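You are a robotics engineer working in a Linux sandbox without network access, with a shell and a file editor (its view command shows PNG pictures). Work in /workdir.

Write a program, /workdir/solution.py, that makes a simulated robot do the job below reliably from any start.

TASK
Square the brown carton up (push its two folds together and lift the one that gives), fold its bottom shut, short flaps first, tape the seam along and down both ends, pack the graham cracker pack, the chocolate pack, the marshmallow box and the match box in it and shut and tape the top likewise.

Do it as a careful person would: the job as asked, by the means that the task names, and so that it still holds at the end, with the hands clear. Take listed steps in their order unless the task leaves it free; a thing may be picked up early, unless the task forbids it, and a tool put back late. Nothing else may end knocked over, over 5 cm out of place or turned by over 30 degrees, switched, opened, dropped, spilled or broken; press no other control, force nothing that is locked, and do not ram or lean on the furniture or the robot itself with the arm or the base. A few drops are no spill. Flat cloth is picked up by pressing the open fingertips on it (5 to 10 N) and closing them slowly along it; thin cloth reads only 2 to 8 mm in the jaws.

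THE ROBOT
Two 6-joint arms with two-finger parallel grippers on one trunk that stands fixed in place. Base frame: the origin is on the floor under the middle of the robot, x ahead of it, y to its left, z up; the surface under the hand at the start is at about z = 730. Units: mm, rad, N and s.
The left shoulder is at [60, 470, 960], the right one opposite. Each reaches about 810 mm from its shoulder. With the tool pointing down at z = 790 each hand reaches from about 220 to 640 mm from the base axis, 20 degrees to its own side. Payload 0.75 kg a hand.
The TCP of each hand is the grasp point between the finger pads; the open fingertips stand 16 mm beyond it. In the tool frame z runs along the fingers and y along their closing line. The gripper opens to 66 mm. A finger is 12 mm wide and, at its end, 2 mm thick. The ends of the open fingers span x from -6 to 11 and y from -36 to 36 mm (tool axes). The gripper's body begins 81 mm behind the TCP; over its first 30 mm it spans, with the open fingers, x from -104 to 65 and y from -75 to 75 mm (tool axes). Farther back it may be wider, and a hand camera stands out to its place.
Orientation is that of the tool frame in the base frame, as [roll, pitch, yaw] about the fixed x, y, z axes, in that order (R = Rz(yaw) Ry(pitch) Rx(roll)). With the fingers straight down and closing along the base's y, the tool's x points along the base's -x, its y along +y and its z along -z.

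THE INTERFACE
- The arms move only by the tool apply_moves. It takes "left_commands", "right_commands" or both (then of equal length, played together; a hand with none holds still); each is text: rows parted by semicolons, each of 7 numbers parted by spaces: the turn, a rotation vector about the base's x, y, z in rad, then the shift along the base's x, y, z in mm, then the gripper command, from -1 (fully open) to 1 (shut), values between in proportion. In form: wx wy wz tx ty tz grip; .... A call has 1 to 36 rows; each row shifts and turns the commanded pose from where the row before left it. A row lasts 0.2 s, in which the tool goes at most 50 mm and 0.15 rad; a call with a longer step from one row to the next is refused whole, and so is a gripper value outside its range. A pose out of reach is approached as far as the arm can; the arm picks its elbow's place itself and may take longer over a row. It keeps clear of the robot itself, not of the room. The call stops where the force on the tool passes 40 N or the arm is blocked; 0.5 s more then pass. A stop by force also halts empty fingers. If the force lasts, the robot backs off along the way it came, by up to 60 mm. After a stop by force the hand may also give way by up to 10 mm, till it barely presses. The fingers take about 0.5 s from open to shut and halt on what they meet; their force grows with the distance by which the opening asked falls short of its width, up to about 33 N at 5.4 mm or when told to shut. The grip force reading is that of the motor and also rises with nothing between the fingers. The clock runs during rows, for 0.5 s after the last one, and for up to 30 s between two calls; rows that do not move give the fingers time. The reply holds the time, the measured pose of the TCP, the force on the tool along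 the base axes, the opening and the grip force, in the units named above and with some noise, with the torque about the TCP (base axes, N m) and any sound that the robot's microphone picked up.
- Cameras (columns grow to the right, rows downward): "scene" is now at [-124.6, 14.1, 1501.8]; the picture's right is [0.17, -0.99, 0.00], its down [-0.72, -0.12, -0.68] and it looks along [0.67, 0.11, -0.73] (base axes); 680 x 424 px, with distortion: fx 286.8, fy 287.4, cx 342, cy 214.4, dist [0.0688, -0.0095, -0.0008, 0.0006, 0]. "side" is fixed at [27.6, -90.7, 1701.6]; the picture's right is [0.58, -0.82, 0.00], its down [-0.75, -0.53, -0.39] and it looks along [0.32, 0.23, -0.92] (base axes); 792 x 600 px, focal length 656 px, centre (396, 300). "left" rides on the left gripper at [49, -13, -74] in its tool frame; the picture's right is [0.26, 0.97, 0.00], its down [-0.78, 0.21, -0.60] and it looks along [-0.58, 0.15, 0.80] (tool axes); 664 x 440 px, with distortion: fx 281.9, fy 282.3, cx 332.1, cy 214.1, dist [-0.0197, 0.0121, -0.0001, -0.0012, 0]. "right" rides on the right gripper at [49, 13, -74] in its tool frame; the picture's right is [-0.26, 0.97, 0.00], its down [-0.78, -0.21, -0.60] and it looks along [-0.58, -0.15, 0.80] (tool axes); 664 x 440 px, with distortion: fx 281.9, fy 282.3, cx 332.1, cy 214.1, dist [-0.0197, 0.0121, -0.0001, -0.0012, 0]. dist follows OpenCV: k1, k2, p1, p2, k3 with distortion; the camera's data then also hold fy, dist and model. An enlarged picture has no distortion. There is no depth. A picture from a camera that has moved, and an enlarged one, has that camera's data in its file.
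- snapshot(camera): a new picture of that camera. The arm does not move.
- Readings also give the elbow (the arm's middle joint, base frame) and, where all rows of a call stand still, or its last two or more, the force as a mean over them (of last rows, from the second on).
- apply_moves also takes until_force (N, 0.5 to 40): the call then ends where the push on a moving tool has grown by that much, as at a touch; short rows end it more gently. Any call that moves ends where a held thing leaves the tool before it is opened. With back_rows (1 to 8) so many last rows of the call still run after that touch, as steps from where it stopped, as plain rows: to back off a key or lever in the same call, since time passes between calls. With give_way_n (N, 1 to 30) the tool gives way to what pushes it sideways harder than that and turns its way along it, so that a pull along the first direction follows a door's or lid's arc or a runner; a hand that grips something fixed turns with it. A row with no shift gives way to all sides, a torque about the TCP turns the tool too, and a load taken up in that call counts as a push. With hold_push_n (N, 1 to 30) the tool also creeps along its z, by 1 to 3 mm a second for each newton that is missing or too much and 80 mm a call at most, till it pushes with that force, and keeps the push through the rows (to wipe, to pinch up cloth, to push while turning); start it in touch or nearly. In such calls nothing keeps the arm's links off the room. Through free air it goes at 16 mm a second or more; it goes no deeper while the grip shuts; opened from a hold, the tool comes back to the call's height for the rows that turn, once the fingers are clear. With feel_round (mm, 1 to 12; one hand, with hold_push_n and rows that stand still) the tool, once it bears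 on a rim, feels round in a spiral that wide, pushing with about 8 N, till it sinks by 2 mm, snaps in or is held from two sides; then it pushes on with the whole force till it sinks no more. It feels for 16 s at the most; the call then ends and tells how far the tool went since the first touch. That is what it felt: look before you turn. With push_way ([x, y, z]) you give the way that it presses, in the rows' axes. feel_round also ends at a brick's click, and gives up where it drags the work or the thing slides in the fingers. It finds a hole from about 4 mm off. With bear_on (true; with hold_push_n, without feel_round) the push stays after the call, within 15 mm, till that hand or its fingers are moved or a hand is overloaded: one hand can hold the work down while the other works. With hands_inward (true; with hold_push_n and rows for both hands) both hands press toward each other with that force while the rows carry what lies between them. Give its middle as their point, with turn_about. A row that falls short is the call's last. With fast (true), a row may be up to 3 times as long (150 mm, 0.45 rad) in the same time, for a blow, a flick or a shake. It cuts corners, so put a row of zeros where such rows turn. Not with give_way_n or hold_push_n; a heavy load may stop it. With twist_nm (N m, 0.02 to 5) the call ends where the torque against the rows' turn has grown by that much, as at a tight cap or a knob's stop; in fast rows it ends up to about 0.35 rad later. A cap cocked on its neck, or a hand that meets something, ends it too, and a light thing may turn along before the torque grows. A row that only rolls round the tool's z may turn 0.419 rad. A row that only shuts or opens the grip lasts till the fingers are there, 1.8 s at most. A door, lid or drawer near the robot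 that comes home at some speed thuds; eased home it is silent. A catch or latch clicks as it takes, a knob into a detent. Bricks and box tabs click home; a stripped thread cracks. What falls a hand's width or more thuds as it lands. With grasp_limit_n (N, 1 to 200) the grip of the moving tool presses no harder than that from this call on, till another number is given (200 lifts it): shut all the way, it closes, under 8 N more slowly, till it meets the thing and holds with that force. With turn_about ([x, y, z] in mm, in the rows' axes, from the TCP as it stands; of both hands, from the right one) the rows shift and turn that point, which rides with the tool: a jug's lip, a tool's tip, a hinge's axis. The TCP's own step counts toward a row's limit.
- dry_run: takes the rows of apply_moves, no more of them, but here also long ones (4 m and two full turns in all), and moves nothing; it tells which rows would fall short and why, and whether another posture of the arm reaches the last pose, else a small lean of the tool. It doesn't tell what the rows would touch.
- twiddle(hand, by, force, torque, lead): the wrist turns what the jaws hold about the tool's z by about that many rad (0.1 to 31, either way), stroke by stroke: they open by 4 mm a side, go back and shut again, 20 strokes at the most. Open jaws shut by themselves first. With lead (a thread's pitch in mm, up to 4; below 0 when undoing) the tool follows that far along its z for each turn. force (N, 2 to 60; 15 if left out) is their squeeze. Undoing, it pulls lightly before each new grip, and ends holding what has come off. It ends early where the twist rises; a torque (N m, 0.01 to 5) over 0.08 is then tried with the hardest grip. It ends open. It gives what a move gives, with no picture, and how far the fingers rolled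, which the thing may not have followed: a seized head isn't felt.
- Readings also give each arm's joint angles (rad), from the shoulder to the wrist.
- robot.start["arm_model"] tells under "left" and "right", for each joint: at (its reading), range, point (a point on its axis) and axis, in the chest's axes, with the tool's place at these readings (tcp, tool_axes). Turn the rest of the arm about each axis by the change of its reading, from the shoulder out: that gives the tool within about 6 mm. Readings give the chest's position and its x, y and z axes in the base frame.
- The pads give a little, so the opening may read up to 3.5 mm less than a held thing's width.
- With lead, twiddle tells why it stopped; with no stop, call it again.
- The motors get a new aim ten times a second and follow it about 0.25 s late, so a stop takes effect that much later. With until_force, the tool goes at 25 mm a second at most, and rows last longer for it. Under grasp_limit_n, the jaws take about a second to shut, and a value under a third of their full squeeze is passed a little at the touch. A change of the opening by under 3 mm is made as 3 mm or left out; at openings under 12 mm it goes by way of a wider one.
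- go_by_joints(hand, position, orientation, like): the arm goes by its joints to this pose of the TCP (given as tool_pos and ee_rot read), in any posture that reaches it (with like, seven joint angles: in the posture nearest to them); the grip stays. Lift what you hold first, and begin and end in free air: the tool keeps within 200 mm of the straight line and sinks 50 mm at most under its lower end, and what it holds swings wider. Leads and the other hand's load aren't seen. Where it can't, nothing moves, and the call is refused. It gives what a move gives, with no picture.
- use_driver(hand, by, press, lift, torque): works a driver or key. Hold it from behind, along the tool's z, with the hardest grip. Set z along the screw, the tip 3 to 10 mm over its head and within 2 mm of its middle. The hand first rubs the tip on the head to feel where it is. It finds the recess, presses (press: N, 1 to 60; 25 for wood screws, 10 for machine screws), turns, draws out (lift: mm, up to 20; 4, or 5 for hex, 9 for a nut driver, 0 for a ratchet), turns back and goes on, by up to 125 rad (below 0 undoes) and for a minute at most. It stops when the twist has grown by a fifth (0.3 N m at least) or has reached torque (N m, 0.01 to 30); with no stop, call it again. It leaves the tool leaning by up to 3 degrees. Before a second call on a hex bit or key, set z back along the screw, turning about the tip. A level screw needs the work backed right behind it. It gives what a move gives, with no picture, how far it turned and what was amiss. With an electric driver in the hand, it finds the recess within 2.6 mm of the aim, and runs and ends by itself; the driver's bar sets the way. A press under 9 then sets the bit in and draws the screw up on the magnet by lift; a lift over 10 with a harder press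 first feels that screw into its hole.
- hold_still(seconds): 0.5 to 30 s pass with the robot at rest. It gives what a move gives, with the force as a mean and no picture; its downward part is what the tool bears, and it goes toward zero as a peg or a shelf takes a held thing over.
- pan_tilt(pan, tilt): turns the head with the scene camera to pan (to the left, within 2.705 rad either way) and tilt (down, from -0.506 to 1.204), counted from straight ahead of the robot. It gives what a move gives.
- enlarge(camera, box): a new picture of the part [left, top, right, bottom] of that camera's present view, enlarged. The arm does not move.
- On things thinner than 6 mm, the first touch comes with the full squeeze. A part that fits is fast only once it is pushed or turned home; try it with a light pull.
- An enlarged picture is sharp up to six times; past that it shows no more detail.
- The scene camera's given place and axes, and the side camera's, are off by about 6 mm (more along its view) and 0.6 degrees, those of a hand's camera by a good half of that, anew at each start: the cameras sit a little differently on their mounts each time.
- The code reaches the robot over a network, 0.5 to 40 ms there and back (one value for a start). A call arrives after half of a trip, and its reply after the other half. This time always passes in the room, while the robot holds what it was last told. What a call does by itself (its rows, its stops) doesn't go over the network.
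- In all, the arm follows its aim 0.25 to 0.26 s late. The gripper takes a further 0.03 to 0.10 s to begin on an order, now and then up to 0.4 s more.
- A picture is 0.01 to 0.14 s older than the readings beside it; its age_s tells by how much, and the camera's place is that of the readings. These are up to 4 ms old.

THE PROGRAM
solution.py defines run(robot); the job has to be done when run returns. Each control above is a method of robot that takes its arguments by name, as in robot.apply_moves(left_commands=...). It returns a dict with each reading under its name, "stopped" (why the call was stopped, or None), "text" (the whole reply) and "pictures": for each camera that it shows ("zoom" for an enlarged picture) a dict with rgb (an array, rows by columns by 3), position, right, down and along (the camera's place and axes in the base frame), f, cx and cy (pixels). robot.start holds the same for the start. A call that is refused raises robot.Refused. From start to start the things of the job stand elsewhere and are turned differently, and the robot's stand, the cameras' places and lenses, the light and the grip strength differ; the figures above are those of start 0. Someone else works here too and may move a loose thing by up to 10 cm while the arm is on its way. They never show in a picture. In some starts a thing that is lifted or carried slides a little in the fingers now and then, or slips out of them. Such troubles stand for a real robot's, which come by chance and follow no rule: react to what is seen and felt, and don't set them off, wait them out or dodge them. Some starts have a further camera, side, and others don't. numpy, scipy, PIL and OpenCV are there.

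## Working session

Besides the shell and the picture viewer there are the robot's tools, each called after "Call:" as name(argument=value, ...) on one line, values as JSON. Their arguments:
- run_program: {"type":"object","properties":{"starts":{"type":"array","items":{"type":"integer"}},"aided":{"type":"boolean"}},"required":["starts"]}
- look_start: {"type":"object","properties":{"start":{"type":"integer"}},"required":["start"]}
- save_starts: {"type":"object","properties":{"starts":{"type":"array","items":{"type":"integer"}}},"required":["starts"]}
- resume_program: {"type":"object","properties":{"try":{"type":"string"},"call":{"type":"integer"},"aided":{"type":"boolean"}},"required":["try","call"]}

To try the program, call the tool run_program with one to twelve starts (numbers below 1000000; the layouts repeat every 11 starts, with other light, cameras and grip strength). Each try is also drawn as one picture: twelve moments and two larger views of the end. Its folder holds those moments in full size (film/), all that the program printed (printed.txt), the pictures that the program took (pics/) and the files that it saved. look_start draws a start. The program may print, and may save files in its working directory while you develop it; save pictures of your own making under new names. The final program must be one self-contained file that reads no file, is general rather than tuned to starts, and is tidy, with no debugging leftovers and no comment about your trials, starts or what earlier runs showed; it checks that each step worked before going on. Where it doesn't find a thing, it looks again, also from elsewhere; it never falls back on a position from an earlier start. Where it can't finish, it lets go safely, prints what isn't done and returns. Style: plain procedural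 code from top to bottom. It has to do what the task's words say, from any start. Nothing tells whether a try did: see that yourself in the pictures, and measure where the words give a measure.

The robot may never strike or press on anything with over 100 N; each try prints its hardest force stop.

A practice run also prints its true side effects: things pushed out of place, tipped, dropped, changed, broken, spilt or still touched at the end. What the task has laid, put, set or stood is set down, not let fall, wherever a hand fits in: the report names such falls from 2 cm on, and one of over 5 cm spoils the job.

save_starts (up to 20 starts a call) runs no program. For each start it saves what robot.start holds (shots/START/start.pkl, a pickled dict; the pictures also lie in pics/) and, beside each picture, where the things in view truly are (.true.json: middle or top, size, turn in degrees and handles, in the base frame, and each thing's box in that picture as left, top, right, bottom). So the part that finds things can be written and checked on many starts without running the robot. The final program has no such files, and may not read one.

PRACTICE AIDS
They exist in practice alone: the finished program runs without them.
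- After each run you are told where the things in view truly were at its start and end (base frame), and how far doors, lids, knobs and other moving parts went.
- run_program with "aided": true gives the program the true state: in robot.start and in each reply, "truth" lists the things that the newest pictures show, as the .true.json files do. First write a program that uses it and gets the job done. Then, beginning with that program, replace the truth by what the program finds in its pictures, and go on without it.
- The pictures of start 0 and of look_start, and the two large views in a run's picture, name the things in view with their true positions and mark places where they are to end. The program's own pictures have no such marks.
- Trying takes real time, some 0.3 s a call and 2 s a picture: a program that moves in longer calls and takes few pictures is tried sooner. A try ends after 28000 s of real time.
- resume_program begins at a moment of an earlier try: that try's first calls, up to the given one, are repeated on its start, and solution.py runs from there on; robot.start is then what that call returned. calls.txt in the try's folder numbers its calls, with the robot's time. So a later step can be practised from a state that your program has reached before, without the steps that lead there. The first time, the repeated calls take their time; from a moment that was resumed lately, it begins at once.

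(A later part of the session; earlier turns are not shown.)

```bash
cd /workdir && cp -r src dev/src_121 && python3 dev/final.py && sed -n 1,440p solution.py
```

```text
dev names left: set()
undefined: set()
unused globals: []
1931 lines, longest 156
"""Erect a flat carton, tape its bottom, pack four things in it, and shut and tape its top.

Lengths are in mm. A hand's pose is the place of its fingertips' end and the tool's orientation matrix;
a thing's pose on the table is (x, y, yaw in degrees).
"""
import cv2
import numpy as np
from scipy.optimize import least_squares
from scipy.spatial.transform import Rotation


# ---------------------------------------------------------------- the arms' geometry

HANDS = ('left', 'right')
X, Y, Z = np.eye(3)
SHOULDER = {'left': np.array([60., 470., 960.]), 'right': np.array([60., -470., 960.])}
JOINT_SIGN = {'left': np.array([-1, 1, 1, -1, 1, -1]), 'right': np.ones(6)}
JOINT_LOW = np.array([-3.03, -1.79, 0.06, -3.03, -1.81, -3.03])
JOINT_HIGH = np.array([3.03, 1.20, 3.08, 3.03, 2.17, 3.03])
UPPER_ARM, ELBOW_LEAN, FOREARM, WRIST = 305.85, 0.196, 300., 199.7
TIP = 16.
DECK_FRONT, DECK_TOP = 190., 836.
HAND_HULL = np.array([[0, 34, 16], [0, -34, 16], [0, 75, -90], [0, -75, -90], [-104, 0, -100], [65, 0, -85],
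                      [0, 35, -200], [0, -35, -200], [35, 0, -200], [-35, 0, -200]], float)
HAND_POINTS = np.array([a + (b - a) * t for a in HAND_HULL for b in HAND_HULL for t in np.arange(0, 0.55, 0.1)])
TOOL_IN_WRIST = np.array([[0., 0., 1.], [0., 1., 0.], [-1., 0., 0.]])

joint_offset = {hand: np.zeros(6) for hand in HANDS}


def vec(*a):
    return np.array(a, float)


def unit(v):
    return np.asarray(v, float) / np.linalg.norm(v)


def about(axis, angle):
    """Rotation by an angle in rad about a unit axis."""
    x, y, z = axis
    k = np.array([[0, -z, y], [z, 0, -x], [-y, x, 0]])
    return np.eye(3) + np.sin(angle) * k + (1 - np.cos(angle)) * k @ k


def turn(axis, degrees):
    return about(axis, np.radians(degrees))


def rotvec(R):
    return Rotation.from_matrix(R).as_rotvec()


def rotation(v):
    return cv2.Rodrigues(np.asarray(v, float))[0]


def wrap(a):
    return (a + np.pi) % (2 * np.pi) - np.pi


def forward(hand, q):
    upper = about(Z, q[0]) @ about(Y, q[1] + ELBOW_LEAN)
    fore = about(Z, q[0]) @ about(Y, q[1] + q[2] - np.pi / 2)
    R = fore @ about(X, q[3]) @ about(Y, q[4]) @ about(X, q[5]) @ TOOL_IN_WRIST
    return SHOULDER[hand] + UPPER_ARM * upper[:, 2] + FOREARM * fore[:, 0] + WRIST * R[:, 2], R


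def on_deck(points):
    return np.any((points[:, 0] < DECK_FRONT) & (points[:, 2] < DECK_TOP))


def inverse(hand, p, R, like):
    """Joint angles for a pose, in the posture nearest to `like`; None where there are none."""
    w = p - WRIST * R[:, 2] - SHOULDER[hand]
    d = np.linalg.norm(w)
    if not 120 < d < UPPER_ARM + FOREARM - 3 or on_deck(p + HAND_HULL @ R.T):
        return None
    heading = np.arctan2(w[1], w[0])
    lean = np.arctan2(np.hypot(w[0], w[1]), w[2])
    at_shoulder = np.arccos((UPPER_ARM ** 2 + d * d - FOREARM ** 2) / (2 * UPPER_ARM * d))
    at_elbow = np.arccos((UPPER_ARM ** 2 + FOREARM ** 2 - d * d) / (2 * UPPER_ARM * FOREARM))
    q1 = lean - at_shoulder - ELBOW_LEAN
    q2 = np.pi - at_elbow + ELBOW_LEAN
    M = (about(Z, heading) @ about(Y, q1 + q2 - np.pi / 2)).T @ R @ TOOL_IN_WRIST.T
    q4 = np.arccos(np.clip(M[0, 0], -1, 1))
    q3, q5 = np.arctan2(M[1, 0], -M[2, 0]), np.arctan2(M[0, 1], M[0, 2])
    q = vec(heading, q1, q2, q3, q4, q5)
    if like is not None:
        wrists = [like[3:] + wrap(wrist - like[3:]) for wrist in (q[3:], vec(q3 + np.pi, -q4, q5 + np.pi))]
        q[3:] = min(wrists, key=lambda wrist: np.abs(wrist - like[3:]).sum())
    motors = q - joint_offset[hand]
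    return q if np.all(motors > JOINT_LOW) and np.all(motors < JOINT_HIGH) else None


def follow(hand, tips, R, q):
    """The next posture on a path; where the wrist is nearly straight, the tool may lean a little off."""
    wanted = R
    for _ in range(4):
        reached = inverse(hand, tips - TIP * R[:, 2], R, q)
        if reached is None or abs(reached[3] - q[3]) < 0.3:
            break
        roll = q[3] + np.clip(reached[3] - q[3], -0.2, 0.2)
        fore = about(Z, reached[0]) @ about(Y, reached[1] + reached[2] - np.pi / 2) @ about(X, roll)
        bend = np.arctan2(-fore[:, 2] @ wanted[:, 2], fore[:, 0] @ wanted[:, 2])
        rest = (fore @ about(Y, bend)).T @ wanted @ TOOL_IN_WRIST.T
        R = fore @ about(Y, bend) @ about(X, np.arctan2(rest[2, 1], rest[1, 1])) @ TOOL_IN_WRIST
    if reached is None or np.abs(reached - q).max() > 0.5 or R[:, 2] @ wanted[:, 2] < 0.99:
        return None
    return reached


# ---------------------------------------------------------------- moving the arms

TABLE, LEAFLET_FOOT = 730., 590.
DOWN = np.diag([-1., 1., -1.])
state = {}


class Trouble(Exception):
    """A step cannot be done."""


def need(condition, trouble):
    if not condition:
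        raise Trouble(trouble)


def frame(z, y):
    """Tool orientation with the fingers along z, closing as nearly along y as can be."""
    z = unit(z)
    y = unit(y - z * (y @ z))
    return np.column_stack([np.cross(y, z), y, z])


def leaning(toward, degrees):
    """Finger direction: down, with the tips ahead in a level direction."""
    return -Z * np.cos(np.radians(degrees)) + toward * np.sin(np.radians(degrees))


def read_pose(hand):
    """The TCP's pose as the motors tell it."""
    reading = state['reading']
    return np.array(reading[hand + '_tool_pos']), Rotation.from_euler('xyz', reading[hand + '_ee_rot']).as_matrix()


def read_joints(hand):
    rough = np.array(state['reading'][hand + '_joint angles'])[[0, 1, 3, 4, 5, 6]] * JOINT_SIGN[hand]
    fine = inverse(hand, *read_pose(hand), rough)
    return rough if fine is None or np.abs(fine - rough).max() > 0.01 else fine


def joints(hand):
    return read_joints(hand) + joint_offset[hand]


def tip_pose(hand):
    """Where the fingertips' end is, and the tool's orientation."""
    p, R = forward(hand, joints(hand))
    return p + TIP * R[:, 2], R


def tip(hand):
    return tip_pose(hand)[0]


def force(hand):
    return np.array(state['reading'][hand + '_contact_force'])


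def gap(hand):
    return state['reading'][hand + '_finger_gap']


def aim(hand):
    """The fingertip pose that the hand was last sent to."""
    p, R = forward(hand, state[hand]['q'])
    return p + TIP * R[:, 2], R


def lag(hand):
    """How far the fingertips are held back from their aim."""
    return aim(hand)[0] - tip(hand)


def with_play(hand):
    """The joint command that brings a joint to its aim against friction and sag."""
    arm = state[hand]
    q = arm['q']
    p, R = forward(hand, q)
    elbow = UPPER_ARM * np.sin(q[1] + ELBOW_LEAN) / 100
    load = np.linalg.norm((p - 100 * R[:, 2] - SHOULDER[hand])[:2]) / 100
    up = vec(3.5, 11.5 - 4.9 * elbow - 0.4 * load, -1.5, 4, 10, 4) / 1000
    down = vec(-3, -9.5 - 6.5 * elbow - 4 * load, -19, -4, 0, -4) / 1000
    command = q - joint_offset[hand] + arm['trim'] + (up + down) / 2 + arm['way'] * (up - down) / 2
    return np.clip(command, JOINT_LOW, JOINT_HIGH)


def next_rows(hands):
    """The rows that take the hands' commanded poses to their joint commands."""
    steps = {}
    for hand in hands:
        arm = state[hand]
        p, R = forward(hand, with_play(hand))
        steps[hand] = np.r_[rotvec(R @ arm['sent'][1].T), p - arm['sent'][0]]
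        arm['sent'] = p, R
    count = 1 + int(max(max(np.linalg.norm(s[:3]) / 0.148, np.linalg.norm(s[3:]) / 49) for s in steps.values()))
    return {hand: [' '.join('%.5f' % v for v in np.r_[s / count, np.clip(1 - state[hand]['gap'] / 33, -1, 1)])] * count
            for hand, s in steps.items()}


def take_over(hand):
    """Give the hand a known commanded pose, where it has come to rest."""
    p, R = read_pose(hand)
    p = p + 3 * Z + 5 * X * on_deck(p + HAND_POINTS @ R.T + 6 * X)
    try:
        state['reading'] = state['robot'].go_by_joints(hand=hand, position=list(p), orientation=list(state['reading'][hand + '_ee_rot']),
                                                       like=list(state['reading'][hand + '_joint angles']))
    except state['robot'].Refused:
        pass
    state[hand].update(q=joints(hand), way=np.zeros(6), trim=np.zeros(6), sent=(p, R))


def send(rows, **options):
    """Play rows for one or both hands; True unless the robot stopped them."""
    for first in range(0, len(next(iter(rows.values()))), 36):
        commands = {hand + '_commands': ';'.join(r[first:first + 36]) for hand, r in rows.items()}
        state['reading'] = state['robot'].apply_moves(**commands, **options)
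        state['rips'] += sum(line.count('rip') for line in state['reading']['text'].splitlines() if line.startswith('heard'))
        if state['reading']['stopped'] or 'out of reach' in state['reading']['text']:
            state['halted'] = state['reading']['stopped']
            for hand in HANDS:
                take_over(hand)
            return False
    return True


def plan(paths, step, start=None):
    """Joint angles, row by row, along straight lines through fingertip poses; None if out of reach."""
    q = {hand: state[hand]['q'] if start is None else start[hand] for hand in paths}
    planned = {hand: [] for hand in paths}
    for k in range(max(len(path) for path in paths.values())):
        legs, count = {}, 1
        for hand, path in paths.items():
            p, R = forward(hand, q[hand])
            p = p + TIP * R[:, 2]
            goal, attitude = path[min(k, len(path) - 1)]
            legs[hand] = p, R, goal - p, rotvec(attitude @ R.T)
            count = max(count, np.linalg.norm(goal - p) / step, np.linalg.norm(legs[hand][3]) * 330 / step)
        count = int(np.ceil(count - 1e-3))
        for hand, (p, R, shift, spin) in legs.items():
            for part in np.arange(1, count + 1) / count:
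                attitude = rotation(spin * part) @ R
                reached = follow(hand, p + shift * part, attitude, q[hand])
                if reached is None:
                    return None
                q[hand] = reached
                planned[hand].append(reached)
    return planned


def play(planned, tries=3):
    """Go through planned postures; where the arm merely fell short of one, go on from the next."""
    rows = {hand: [] for hand in planned}
    for postures in zip(*planned.values()):
        for hand, q in zip(planned, postures):
            arm = state[hand]
            change = q - arm['q']
            arm['way'] = np.clip(arm['way'] + change / 0.001, -1, 1)
            arm['trim'] = arm['trim'] * np.exp(-np.abs(change).max() / 0.5)
            arm['q'] = q
        for hand, more in next_rows(planned).items():
            rows[hand] += more
    if send(rows):
        return True
    if state['halted'] or tries == 1:
        return False
    reached = np.argmin(sum(np.abs(np.array(planned[hand]) - joints(hand)).sum(axis=1) for hand in planned))
    return play({hand: postures[reached + 1:] or postures[-1:] for hand, postures in planned.items()}, tries - 1)


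def move(left=None, right=None, step=30.):
    """Move one or both hands through fingertip poses (position, orientation), in step with each other."""
    paths = {hand: path if isinstance(path, list) else [path]
             for hand, path in zip(HANDS, (left, right)) if path is not None}
    planned = plan(paths, step)
    need(planned, 'a pose is out of reach')
    return play(planned)


def go(hand, path, step=30.):
    return move(**{hand: path}, step=step)


def shift(hand, by, step=30.):
    p, R = aim(hand)
    return go(hand, (p + by, R), step)


def settle(*hands, within=1.0):
    """Trim the joint commands of free hands till the tips read where they were sent."""
    for _ in range(5):
        astray = [hand for hand in hands if np.linalg.norm(tip(hand) - aim(hand)[0]) > within]
        for hand in astray:
            arm = state[hand]
            error = np.clip(arm['q'] - joints(hand), -0.03, 0.03)
            off = np.abs(error) > vec(1, 1, 1.3, 3, 2.5, 8) * within / 1000
            onward = error * arm['way'] > 0
            arm['trim'] = arm['trim'] + off * error * np.where(onward, 0.9, 0.4)
            arm['way'] = np.where(off, np.sign(error), arm['way'])
        if not astray or not send(next_rows(astray)):
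            return


def creep(ways, most, give=4., step=2., push=np.inf):
    """Advance hands, each along its own way, till they give or push that much; whether all did."""
    free, going = {hand: force(hand) for hand in ways}, ways
    for _ in range(int(most / step)):
        if not move(**{hand: (aim(hand)[0] + step * way, aim(hand)[1]) for hand, way in going.items()}):
            return False
        going = {hand: way for hand, way in ways.items() if lag(hand) @ way < give and (free[hand] - force(hand)) @ way < push}
        if not going:
            return True
    return False


def raised(pose, height):
    return pose[0] + height * Z, pose[1]


def together(poses):
    """Paths for both hands from a list of poses for both."""
    return {hand: [pose[hand] for pose in poses] for hand in HANDS}


def jaws(left=None, right=None, **options):
    """Set the openings, in mm."""
    openings = {hand: opening for hand, opening in zip(HANDS, (left, right)) if opening is not None}
    for hand, opening in openings.items():
        state[hand]['gap'] = opening
    return send(next_rows(openings), **options)


def posture(hand, pose):
    """Joint angles for a fingertip pose, with the wrist bent its usual way; None if out of reach."""
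    p, R = pose
    return inverse(hand, p - TIP * R[:, 2], R, None)


def ease(hand, pose):
    """How far, in rad, the joints are from their limits and the elbow from straight at a pose; 0 if out of reach."""
    q = posture(hand, pose)
    return 0 if q is None else min((q - JOINT_LOW).min(), (JOINT_HIGH - q).min(), q[2] - 0.4)


def blend(start, goal):
    """Postures, row by row, along a line in joint space; while the wrist passes through straight, the other joints wait."""
    stops = [start, goal]
    if start[4] * goal[4] < 0:
        straight = start + (goal - start) * start[4] / (start[4] - goal[4])
        stops[1:1] = [np.r_[straight[:4], 0.25 * np.sign(q[4]), straight[5]] for q in stops]
    return [q for a, b in zip(stops, stops[1:])
            for q in np.linspace(a, b, 2 + int(np.abs((b - a) * vec(15, 15, 12, 8, 8, 8)).max()))[1:]]


def begin(robot):
    state.update(robot=robot, reading=robot.start, rips=0,
                 full={hand: [0, 0, *robot.start['pictures'][hand]['rgb'].shape[1::-1]] for hand in HANDS})
    for hand in HANDS:
        state[hand] = {'gap': 66. if gap(hand) > 63 else max(gap(hand) - 8, 0)}
        take_over(hand)


def touching(bulk, points):
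    """Which points are in or close to an upright block: the middle of its foot, its way and its extents."""
    middle, way, size = bulk
    local = (points - middle) @ np.column_stack([way, np.cross(Z, way), Z])
    return np.all(np.abs(local) < size + 12, axis=-1)


def hand_points(hand, q):
    p, R = forward(hand, q)
    return p + HAND_POINTS @ R.T


def clear(hand, postures):
    """Whether the hand stays off the carton, and well above the table, in all these postures."""
    for q in postures:
        hull = hand_points(hand, q)
        if np.any(hull[:, 2] < TABLE + 68) or on_deck(hull):
            return False
        if np.any((hull[:, 0] > LEAFLET_FOOT + 0.7 * (hull[:, 2] - TABLE)) & (np.abs(hull[:, 1] + 90) < 300)):
            return False
        if 'bulk' in state and touching(state['bulk'], hull).any():
            return False
    return True


def in_reach(hand, poses, bulks=()):
    """Whether a hand gets to these poses, and keeps off the robot's deck and off some bulks."""
    postures = (posture(hand, pose) for pose in poses)
    return all(q is not None and not on_deck(hand_points(hand, q - joint_offset[hand]) - 3 * X)
               and not any(touching(bulk, hand_points(hand, q)).any() for bulk in bulks if bulk) for q in postures)


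def climb(hand, q, height):
    """Postures that raise the hand from one by a height: straight up if it can, else from the shoulder."""
    p, R = forward(hand, q)
    planned = plan({hand: [(p + TIP * R[:, 2] + height * Z, R)]}, 30., {hand: q})
    return [q] + (planned[hand] if planned else blend(q, q - vec(0, height / 450, 0, 0, 0, 0)))


def travel(hand, pose):
    """Go to a fingertip pose, over the carton and the things on the table."""
    goal = posture(hand, pose)
    need(goal is not None, 'a pose is out of reach')
    rises, sinks = ([climb(hand, q, height) if height else [q] for height in range(0, 300, 40)] for q in (state[hand]['q'], goal))
    for rise, sink in sorted(((a, b) for a in rises for b in sinks), key=lambda ends: len(ends[0]) + len(ends[1])):
        across = blend(rise[-1], sink[-1])
        if clear(hand, across):
            return need(play({hand: rise[1:] + across + sink[-2::-1]}), 'the %s hand was stopped on its way' % hand)
    raise Trouble('the %s hand finds no free way' % hand)


# ---------------------------------------------------------------- seeing

# hue from, hue to (degrees, counted on past 360), saturation from, saturation to, least brightness
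COLOURS = {'card': (18, 48, 0.25, 0.64, 0.18), 'table': (60, 150, 0.09, 0.31, 0.11), 'paper': (0, 360, 0, 0.2, 0.5),
           'green': (70, 135, 0.35, 1, 0.12), 'purple': (250, 322, 0.25, 1, 0.12), 'pink': (322, 368, 0.18, 0.56, 0.25),
           'yellow': (35, 58, 0.62, 1, 0.2), 'red': (350, 374, 0.58, 1, 0.15), 'roll': (15, 36, 0.68, 1, 0.15),
           'dull table': (60, 170, 0.07, 0.31, 0.11), 'shade': (40, 62, 0.09, 0.5, 0.11), 'inside': (12, 140, 0.3, 1, 0.02),
           'lit': (0, 360, 0, 1, 0)}
# Limits of brightness, against the table's.
LIGHT = {'dull table': (0, 1.33), 'shade': (0, 0.8), 'lit': (0.8, np.inf)}
TABLE_TINT = np.float32([0.894, 1, 0.793])
CORNERS = np.array([[x, y, z] for x in (-0.5, 0.5) for y in (-0.5, 0.5) for z in (-0.5, 0.5)])
MOUNT_SPREAD = {'left': vec(2.5, 2.5, 5, 0.005, 0.005, 0.005), 'right': vec(2.5, 2.5, 5, 0.005, 0.005, 0.005),
                'scene': vec(4, 4, 8, 0.008, 0.008, 0.008)}
OFFSET_SPREAD = np.radians([0.7, 0.5, 0.5, 2.5, 2, 2.5])
PLAN = np.stack(np.meshgrid(np.arange(150, 860, 2.), np.arange(-720, 560, 2.), [TABLE]), axis=-1)[:, :, 0]
```

```bash
cd /workdir && sed -n 440,800p solution.py
```

```text
PLAN = np.stack(np.meshgrid(np.arange(150, 860, 2.), np.arange(-720, 560, 2.), [TABLE]), axis=-1)[:, :, 0]

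LENGTH, WIDTH, HEIGHT, FLAP, BOARD = 230., 160., 100., 80., 3.5

mount_error = {camera: np.zeros(6) for camera in MOUNT_SPREAD}
balance = {}


def as_view(camera, picture):
    """A picture with its colours balanced on the table, and with what is needed to place its camera."""
    view = dict(picture, camera=camera, place=np.array(picture['position']),
                axes=np.column_stack([picture['right'], picture['down'], picture['along']]))
    rgb = cv2.GaussianBlur(picture['rgb'].astype(np.float32) / 255, (0, 0), 0.8)
    hue, saturation, brightness = cv2.split(cv2.cvtColor(rgb, cv2.COLOR_RGB2HSV))
    table = rgb[(hue > 56) & (hue < 175) & (saturation > 0.08) & (saturation < 0.36) & (brightness > 0.15)]
    if len(table) > 0.05 * hue.size:
        balance[camera] = TABLE_TINT / np.median(table / table[:, 1:2], axis=0), np.median(table[:, 1])
    gain, view['level'] = balance.get(camera, (1, 0.4))
    view['hsv'] = cv2.cvtColor(rgb * gain, cv2.COLOR_RGB2HSV)
    if camera in HANDS:
        p, R = read_pose(camera)
        view.update(joints=read_joints(camera), place=R.T @ (view['place'] - p), axes=R.T @ view['axes'])
    return view


def eye(view):
    """The calibrated place and axes of the camera that took a view."""
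    camera = view['camera']
    error = mount_error[camera]
    place, axes = view['place'] + view['axes'] @ error[:3], view['axes'] @ rotation(error[3:])
    if camera in HANDS:
        p, R = forward(camera, view['joints'] + joint_offset[camera])
        return p + R @ place, R @ axes
    return place, axes


def project(view, points):
    place, axes = eye(view)
    local = (points - place) @ axes
    return local[..., :2] / np.maximum(local[..., 2:], 15) * view['f'] + vec(view['cx'], view['cy'])


def hand_view(hand):
    reply = state['robot'].enlarge(camera=hand, box=state['full'][hand])
    return as_view(hand, reply['pictures']['zoom'])


def scene_view(point, width):
    """An enlarged picture from the head, about `width` mm across at a point."""
    whole = state['scene']
    rows, columns = whole['rgb'].shape[:2]
    half = min(width * whole['f'] / np.linalg.norm(point - whole['place']), columns) / 2 * vec(1, rows / columns)
    middle = np.clip(project(whole, point), half, vec(columns, rows) - half)
    reply = state['robot'].enlarge(camera='scene', box=[int(v) for v in np.r_[middle - half, middle + half]])
    return as_view('scene', reply['pictures']['zoom'])


def sample(view, kind, points):
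    """A picture's colours, as 'rgb' or 'hsv', at points."""
    pixels = np.clip(project(view, points), 0, np.array(view[kind].shape[1::-1]) - 1).astype(int)
    return view[kind][pixels[..., 1], pixels[..., 0]]


def mask(view, *colours):
    hue, saturation, brightness = cv2.split(view['hsv'])
    found = np.zeros(hue.shape, bool)
    for colour in colours:
        first, last, pale, strong, dark = COLOURS[colour]
        dim, bright = vec(*LIGHT.get(colour, (0, np.inf))) * view['level']
        found |= (((hue - first) % 360 <= last - first) & (saturation >= pale) & (saturation <= strong)
                  & (brightness >= max(dark, dim)) & (brightness <= bright))
    return found.astype(np.uint8)


def tidied(cells, least, fill=1):
    """A mask without its specks and gaps."""
    cells = cv2.morphologyEx(cells, cv2.MORPH_OPEN, np.ones((least, least), np.uint8))
    return cv2.morphologyEx(cells, cv2.MORPH_CLOSE, np.ones((fill, fill), np.uint8))


def stretches(view, colours, area):
    """The patches of these colours that are larger than an area, in pixels."""
    _, labels, stats, _ = cv2.connectedComponentsWithStats(tidied(mask(view, *colours), 5))
    return ((labels > 0) & (stats[:, cv2.CC_STAT_AREA] > area)[labels]).astype(np.uint8)


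def grown(cells, by):
    return cv2.dilate(cells, np.ones((1 + 2 * int(by),) * 2, np.uint8))


def border(outside, within, most):
    """Pixels where the outside of a thing ends, each with its outward direction."""
    rows, columns = np.nonzero(within & outside & grown(1 - outside, 1))
    keep = slice(None, None, 1 + len(rows) // most)
    rows, columns = rows[keep], columns[keep]
    soft = cv2.GaussianBlur(outside.astype(np.float32), (0, 0), 2)
    outward = np.column_stack([cv2.Sobel(soft, -1, *order)[rows, columns] for order in ((1, 0), (0, 1))])
    outward /= np.linalg.norm(outward, axis=1, keepdims=True) + 1e-9
    return np.column_stack([columns, rows]) + 0.5 - 0.8 * outward, outward


def rim(view, colours, beyond=('table',), most=250, area=0, within=1):
    """The border of the colours beyond a thing, where it lies near the thing's own."""
    outside = stretches(view, beyond, area)
    return border(outside, within & grown(tidied(mask(view, *colours) & ~outside, 3), 4), most)


def off_outline(view, parts, pixels):
    """How far pixels lie outside the outline of convex parts, and which way that outline faces there."""
    distance, facing = np.full(len(pixels), np.inf), np.zeros((len(pixels), 2))
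    for flat in project(view, np.asarray(parts)):
        corners = flat[cv2.convexHull(flat.astype(np.float32), returnPoints=False)[:, 0]]
        sides = np.roll(corners, -1, axis=0) - corners
        normals = sides[:, ::-1] * vec(1, -1) / (np.linalg.norm(sides, axis=1, keepdims=True) + 1e-9)
        beyond = pixels @ normals.T - (corners * normals).sum(axis=1)
        nearer = beyond.max(axis=1) < distance
        distance[nearer], facing[nearer] = beyond.max(axis=1)[nearer], normals[beyond.argmax(axis=1)[nearer]]
    return distance, facing


def fit_outlines(rims, shapes, guess, spread, gates=(40, 15, 5, 2.5)):
    """Fit numbers to rims (view, shape's name, pixels, outward); shapes(numbers) gives the parts under each name.

    Returns the numbers, their uncertainty and how many pixels agree."""
    guess, spread = np.asarray(guess, float), np.asarray(spread, float)
    scaled = np.zeros(len(guess))
    for gate in gates:
        parts, kept = shapes(guess + spread * scaled), []
        for view, name, pixels, outward in rims:
            distance, facing = off_outline(view, parts[name], pixels)
            kept.append((view, name, pixels[(np.abs(distance) < gate) & ((facing * outward).sum(axis=1) > 0.7)]))

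        def misses(numbers):
            parts = shapes(guess + spread * numbers)
            distance = np.concatenate([off_outline(view, parts[name], pixels)[0] for view, name, pixels in kept])
            return np.r_[np.sign(distance) * np.sqrt(np.log1p((5 * distance / gate) ** 2)) * gate / 15, numbers]

        solved = least_squares(misses, scaled, diff_step=None, max_nfev=12, ftol=1e-3, method='trf')
        scaled = solved.x
    doubt = spread * np.sqrt(np.diag(np.linalg.inv(solved.jac.T @ solved.jac)))
    shapes(guess + spread * scaled)
    return guess + spread * scaled, doubt, sum(len(pixels) for _, _, pixels in kept)


def placed(parts, pose):
    """Parts given about a point on the table, put at a pose (x, y, yaw in degrees)."""
    return np.asarray(parts) @ turn(Z, pose[2]).T + vec(pose[0], pose[1], TABLE)


def slab(start, end, half):
    """A board that runs from one (x, z) to another, with its inner face there, `half` to either side in y."""
    along = unit(np.subtract(end, start))
    return [[x - along[1] * t, y, z + along[0] * t] for x, z in (start, end) for y in (-half, half) for t in (0, BOARD)]


def lying(angle):
    """The tube on its side, about its left fold, with the short walls at an angle to the table."""
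    left, low, rise = vec(0, BOARD), vec(LENGTH, BOARD), WIDTH * vec(np.cos(np.radians(angle)), np.sin(np.radians(angle)))
    return [slab(low, left, 132.5), slab(left, left + rise, 128.5), slab(left + rise, low + rise, 132.5), slab(low + rise, low, 128.5)]


def block(size, middle=None):
    return CORNERS * size + (size[2] / 2 * Z if middle is None else middle)


def silhouette(view, parts):
    inside = np.zeros(view['rgb'].shape[:2], np.uint8)
    for flat in project(view, np.asarray(parts)):
        cv2.fillConvexPoly(inside, cv2.convexHull(np.clip(flat, -5000, 5000).astype(np.int32)), 1)
    return inside


def share(view, parts, *colours):
    """How much of the parts' picture has one of these colours."""
    inside = silhouette(view, parts)
    return (cv2.medianBlur(mask(view, *colours), 9) & inside).sum() / max(inside.sum(), 1)


def mask_at(view, cells, grid):
    """A picture's mask at a grid of points; 0 where they are out of view."""
    pixels = (project(view, grid) - 0.5).astype(np.float32)
    return cv2.remap(cells, pixels[..., 0], pixels[..., 1], cv2.INTER_NEAREST)


def plan_view(view, colour, height):
    """In which cells of the plan a colour is seen, if it lies at a height above the table."""
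    return mask_at(view, mask(view, colour), PLAN + height * Z)


def spanned(cells):
    """The convex hull of a mask's larger patches."""
    cells = tidied(cells, 11)
    return cv2.fillConvexPoly(cells, cv2.convexHull(cv2.findNonZero(cells)), 1) if cells.any() else cells


def table_top(view, height=0):
    """The cells of the plan that have the table behind them."""
    return spanned(plan_view(view, 'table', height))


def blobs(view, colour, height, fill=9, least=3):
    """Patches of a colour on the table, the largest first, as (middle, long and short side, yaw of the long side)."""
    cells = tidied(tidied(plan_view(view, colour, height) & table_top(view, height), 3, fill), least)
    found = []
    for contour in sorted(cv2.findContours(cells, cv2.RETR_EXTERNAL, cv2.CHAIN_APPROX_SIMPLE)[0], key=cv2.contourArea)[::-1]:
        middle, sides, yaw = cv2.minAreaRect(contour)
        found.append((PLAN[0, 0, :2] + 2 * vec(*middle), 2 * max(sides), 2 * min(sides), yaw + 90 * (sides[1] > sides[0])))
    return found


def calibrate(views, flat):
    """Find the joints' offsets and the cameras' mounts from views of the flat carton; returns how many pixels agree."""
    def shapes(numbers):
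        for k, hand in enumerate(HANDS):
            joint_offset[hand] = numbers[3 + 6 * k:9 + 6 * k]
        for k, camera in enumerate(MOUNT_SPREAD):
            mount_error[camera] = numbers[15 + 6 * k:21 + 6 * k]
        return {'flat': placed(lying(2), numbers)}

    rims = []
    for view in views:
        pixels, outward = rim(view, ('card',), most=5000)
        near = np.nonzero(np.abs(off_outline(view, placed(lying(2), flat), pixels)[0]) < 70)[0]
        rims.append((view, 'flat', pixels[near[::1 + len(near) // 140]], outward[near[::1 + len(near) // 140]]))
    spread = np.r_[15, 15, 2, OFFSET_SPREAD, OFFSET_SPREAD, np.concatenate(list(MOUNT_SPREAD.values()))]
    return fit_outlines(rims, shapes, np.r_[flat, np.zeros(30)], spread, gates=(60, 30, 15, 8, 4, 2.5))[2]


# ---------------------------------------------------------------- taking stock

PARKED = {'left': (vec(260, 520, 1050), DOWN), 'right': (vec(260, -520, 1050), DOWN)}
LENS = {'left': vec(49, -13, -74), 'right': vec(49, 13, -74)}
GAZE = {'left': vec(-0.40, 0.10, 0.91), 'right': vec(-0.40, -0.10, 0.91)}
SIDE = {'left': 1, 'right': -1}
PACK_SQUEEZE, FULL_SQUEEZE = 12, 200


def parked(hand):
    return np.linalg.norm(aim(hand)[0] - PARKED[hand][0]) < 15


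def park(*hands):
    for hand in hands:
        if not parked(hand):
            travel(hand, PARKED[hand])


def withdraw(*hands):
    """Let go, and take hands up and away."""
    jaws(**dict.fromkeys(hands, 66), grasp_limit_n=FULL_SQUEEZE)
    for hand in hands:
        p, R = aim(hand)
        ways = ({hand: [(p + way, R)]} for way in (70 * Z, 70 * unit(Z - R[:, 2]), -70 * R[:, 2], 20 * Z))
        if not parked(hand):
            play(next(filter(None, (plan(way, 12) for way in ways)), {hand: [state[hand]['q']]}))
    park(*hands)


def insist(step, *arguments):
    """Do a step that begins with a new look; after trouble, get clear and begin it anew."""
    for _ in range(3):
        try:
            return step(*arguments)
        except Trouble as trouble:
            print('Trying again, as %s.' % trouble)
            withdraw(*HANDS)
    return step(*arguments)


def viewpoint(hand, place, target, roll):
    """The fingertip pose that puts a hand's camera at a place, with a target in the free part of its picture."""
    R = frame(target - place, Y) @ turn(Z, roll) @ frame(GAZE[hand], Y).T
    return place + R @ (TIP * Z - LENS[hand]), R


def view_from(hand, places, target):
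    """Take a parked hand's camera to one of these places for a picture of a target; None if it gets to none."""
    poses = [viewpoint(hand, place, target, roll) for place in places for roll in range(0, 360, 30)]
    poses = [pose for pose in poses if ease(hand, pose) > 0 and clear(hand, [posture(hand, pose)])]
    if not poses:
        return None
    travel(hand, max(poses, key=lambda pose: min(ease(hand, pose), 0.25)))
    view = hand_view(hand)
    park(hand)
    return view


def looks(point, width):
    """Views of a place, as they are asked for: from the head, close and wide, then from the hands that are free."""
    yield scene_view(point, width)
    yield scene_view(point, 1.5 * width)
    for hand in sorted(filter(parked, HANDS), key=lambda hand: -SIDE[hand] * point[1]):
        view = view_from(hand, [vec(x, point[1] + SIDE[hand] * y, 1100) for x in (380, 300) for y in (60, 160)], point)
        if view:
            yield view


def find_flat():
    """The flat carton's pose: the middle of its left fold, and the yaw of the way to the right one."""
    for view in looks(vec(400, -60, TABLE), 900):
        for middle, long, short, yaw in blobs(view, 'card', 8, fill=7, least=19):
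            if 340 < long < 440 and 170 < short < 310:
                yaw = yaw % 180 - 180
                guess = np.r_[middle - 195 * (turn(Z, yaw) @ X)[:2], yaw]
                pose, _, count = fit_outlines([(view, 0, *rim(view, ('card',)))], lambda pose: [placed(lying(2), pose)], guess, (20, 20, 5))
                if count > 50:
                    return pose, view
    raise Trouble('the flat carton is not in sight')


def survey():
    """Look at the flat carton from many postures, to learn where the hands and the cameras truly are."""
    jaws(66, 66)
    park(*HANDS)
    state['robot'].pan_tilt(pan=-0.04, tilt=0.9)
    state['scene'] = as_view('scene', state['robot'].snapshot(camera='scene')['pictures']['scene'])
    for _ in range(3):
        flat, overview = find_flat()
        middle, views = placed(195 * X, flat), [overview]
        for hand in HANDS:
            places = [vec(x, SIDE[hand] * y, z) for x, y, z in ((250, 0, 1020), (300, 170, 1040), (460, 120, 1060), (390, -40, 1080))]
            poses = [viewpoint(hand, place, middle, roll) for place in places for roll in range(0, 360, 45)]
            options = [q for q in (posture(hand, pose) for pose in poses) if q is not None and clear(hand, [q])]
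            chosen = options[:1]
            while len(chosen) < 10:
                chosen.append(max(options, key=lambda q: min(np.abs((q - c) * vec(2, 2, 2, 2, 2, 1)).sum() for c in chosen)))
            while chosen:
                chosen.sort(key=lambda q: -np.abs(q - state[hand]['q']).max())
                way = blend(state[hand]['q'], chosen.pop())
                if clear(hand, way) and play({hand: way}):
                    views.append(hand_view(hand))
            park(hand)
        if np.abs(find_flat()[0] - flat).max() < 6:
            break
    count = calibrate(views, flat)
    for hand in HANDS:
        state[hand]['q'] = state[hand]['q'] + joint_offset[hand]
    need(count > 40 * len(views), 'the cameras do not agree about the carton')
    state['edge'] = np.median(PLAN[0, table_top(overview)[np.abs(PLAN[:, 0, 1] + 60) < 200].argmax(axis=1), 0])


# ---------------------------------------------------------------- the gun and the packs on the table

PACKS = {'chocolate pack': ('purple', vec(125, 50, 26)), 'match box': ('yellow', vec(85, 48, 26)),
         'graham cracker pack': ('green', vec(125, 55, 40)), 'marshmallow box': ('pink', vec(105, 56, 42))}
HUB, ROLLER = vec(34.5, 7.5, 29), vec(141.5, -50.5, 29)
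RING = [vec(np.cos(a), np.sin(a), 0) for a in np.linspace(0, 2 * np.pi, 20, endpoint=False)]
HANDLE = [[x, -18 + y * b, 29 + z * c] for x in (-152, -27) for b, c in ((11, 11), (5, 17)) for y in (-1, 1) for z in (-1, 1)]
# A model lists the colours, those it may border on and the convex parts of each of a thing's pieces.
GUN = [(('roll',), ('table', 'paper'), [[HUB + 54.5 * r + z * Z for r in RING for z in (-24, 24)]]),
       (('red',), ('roll',), [[HUB + 37 * r + z * Z for r in RING for z in (23, 24)]]),
       (('red',), ('table', 'card'), [HANDLE])]
GUN_DOCK, PACKING_STATION = vec(470, -455, 55), vec(375, -5, 0)
# A grip is the fingertips' place and the tool's orientation in the thing's own frame.
SHOVE_GRIP = vec(-60, -18, 13), DOWN
WORK_GRIP = vec(-60, -18, 15), turn(Y, -45) @ DOWN @ turn(Z, 180)


def locate(model, view, guess):
    """The pose of a thing that lies near a guess; None if it is not there."""
    rims = []
```

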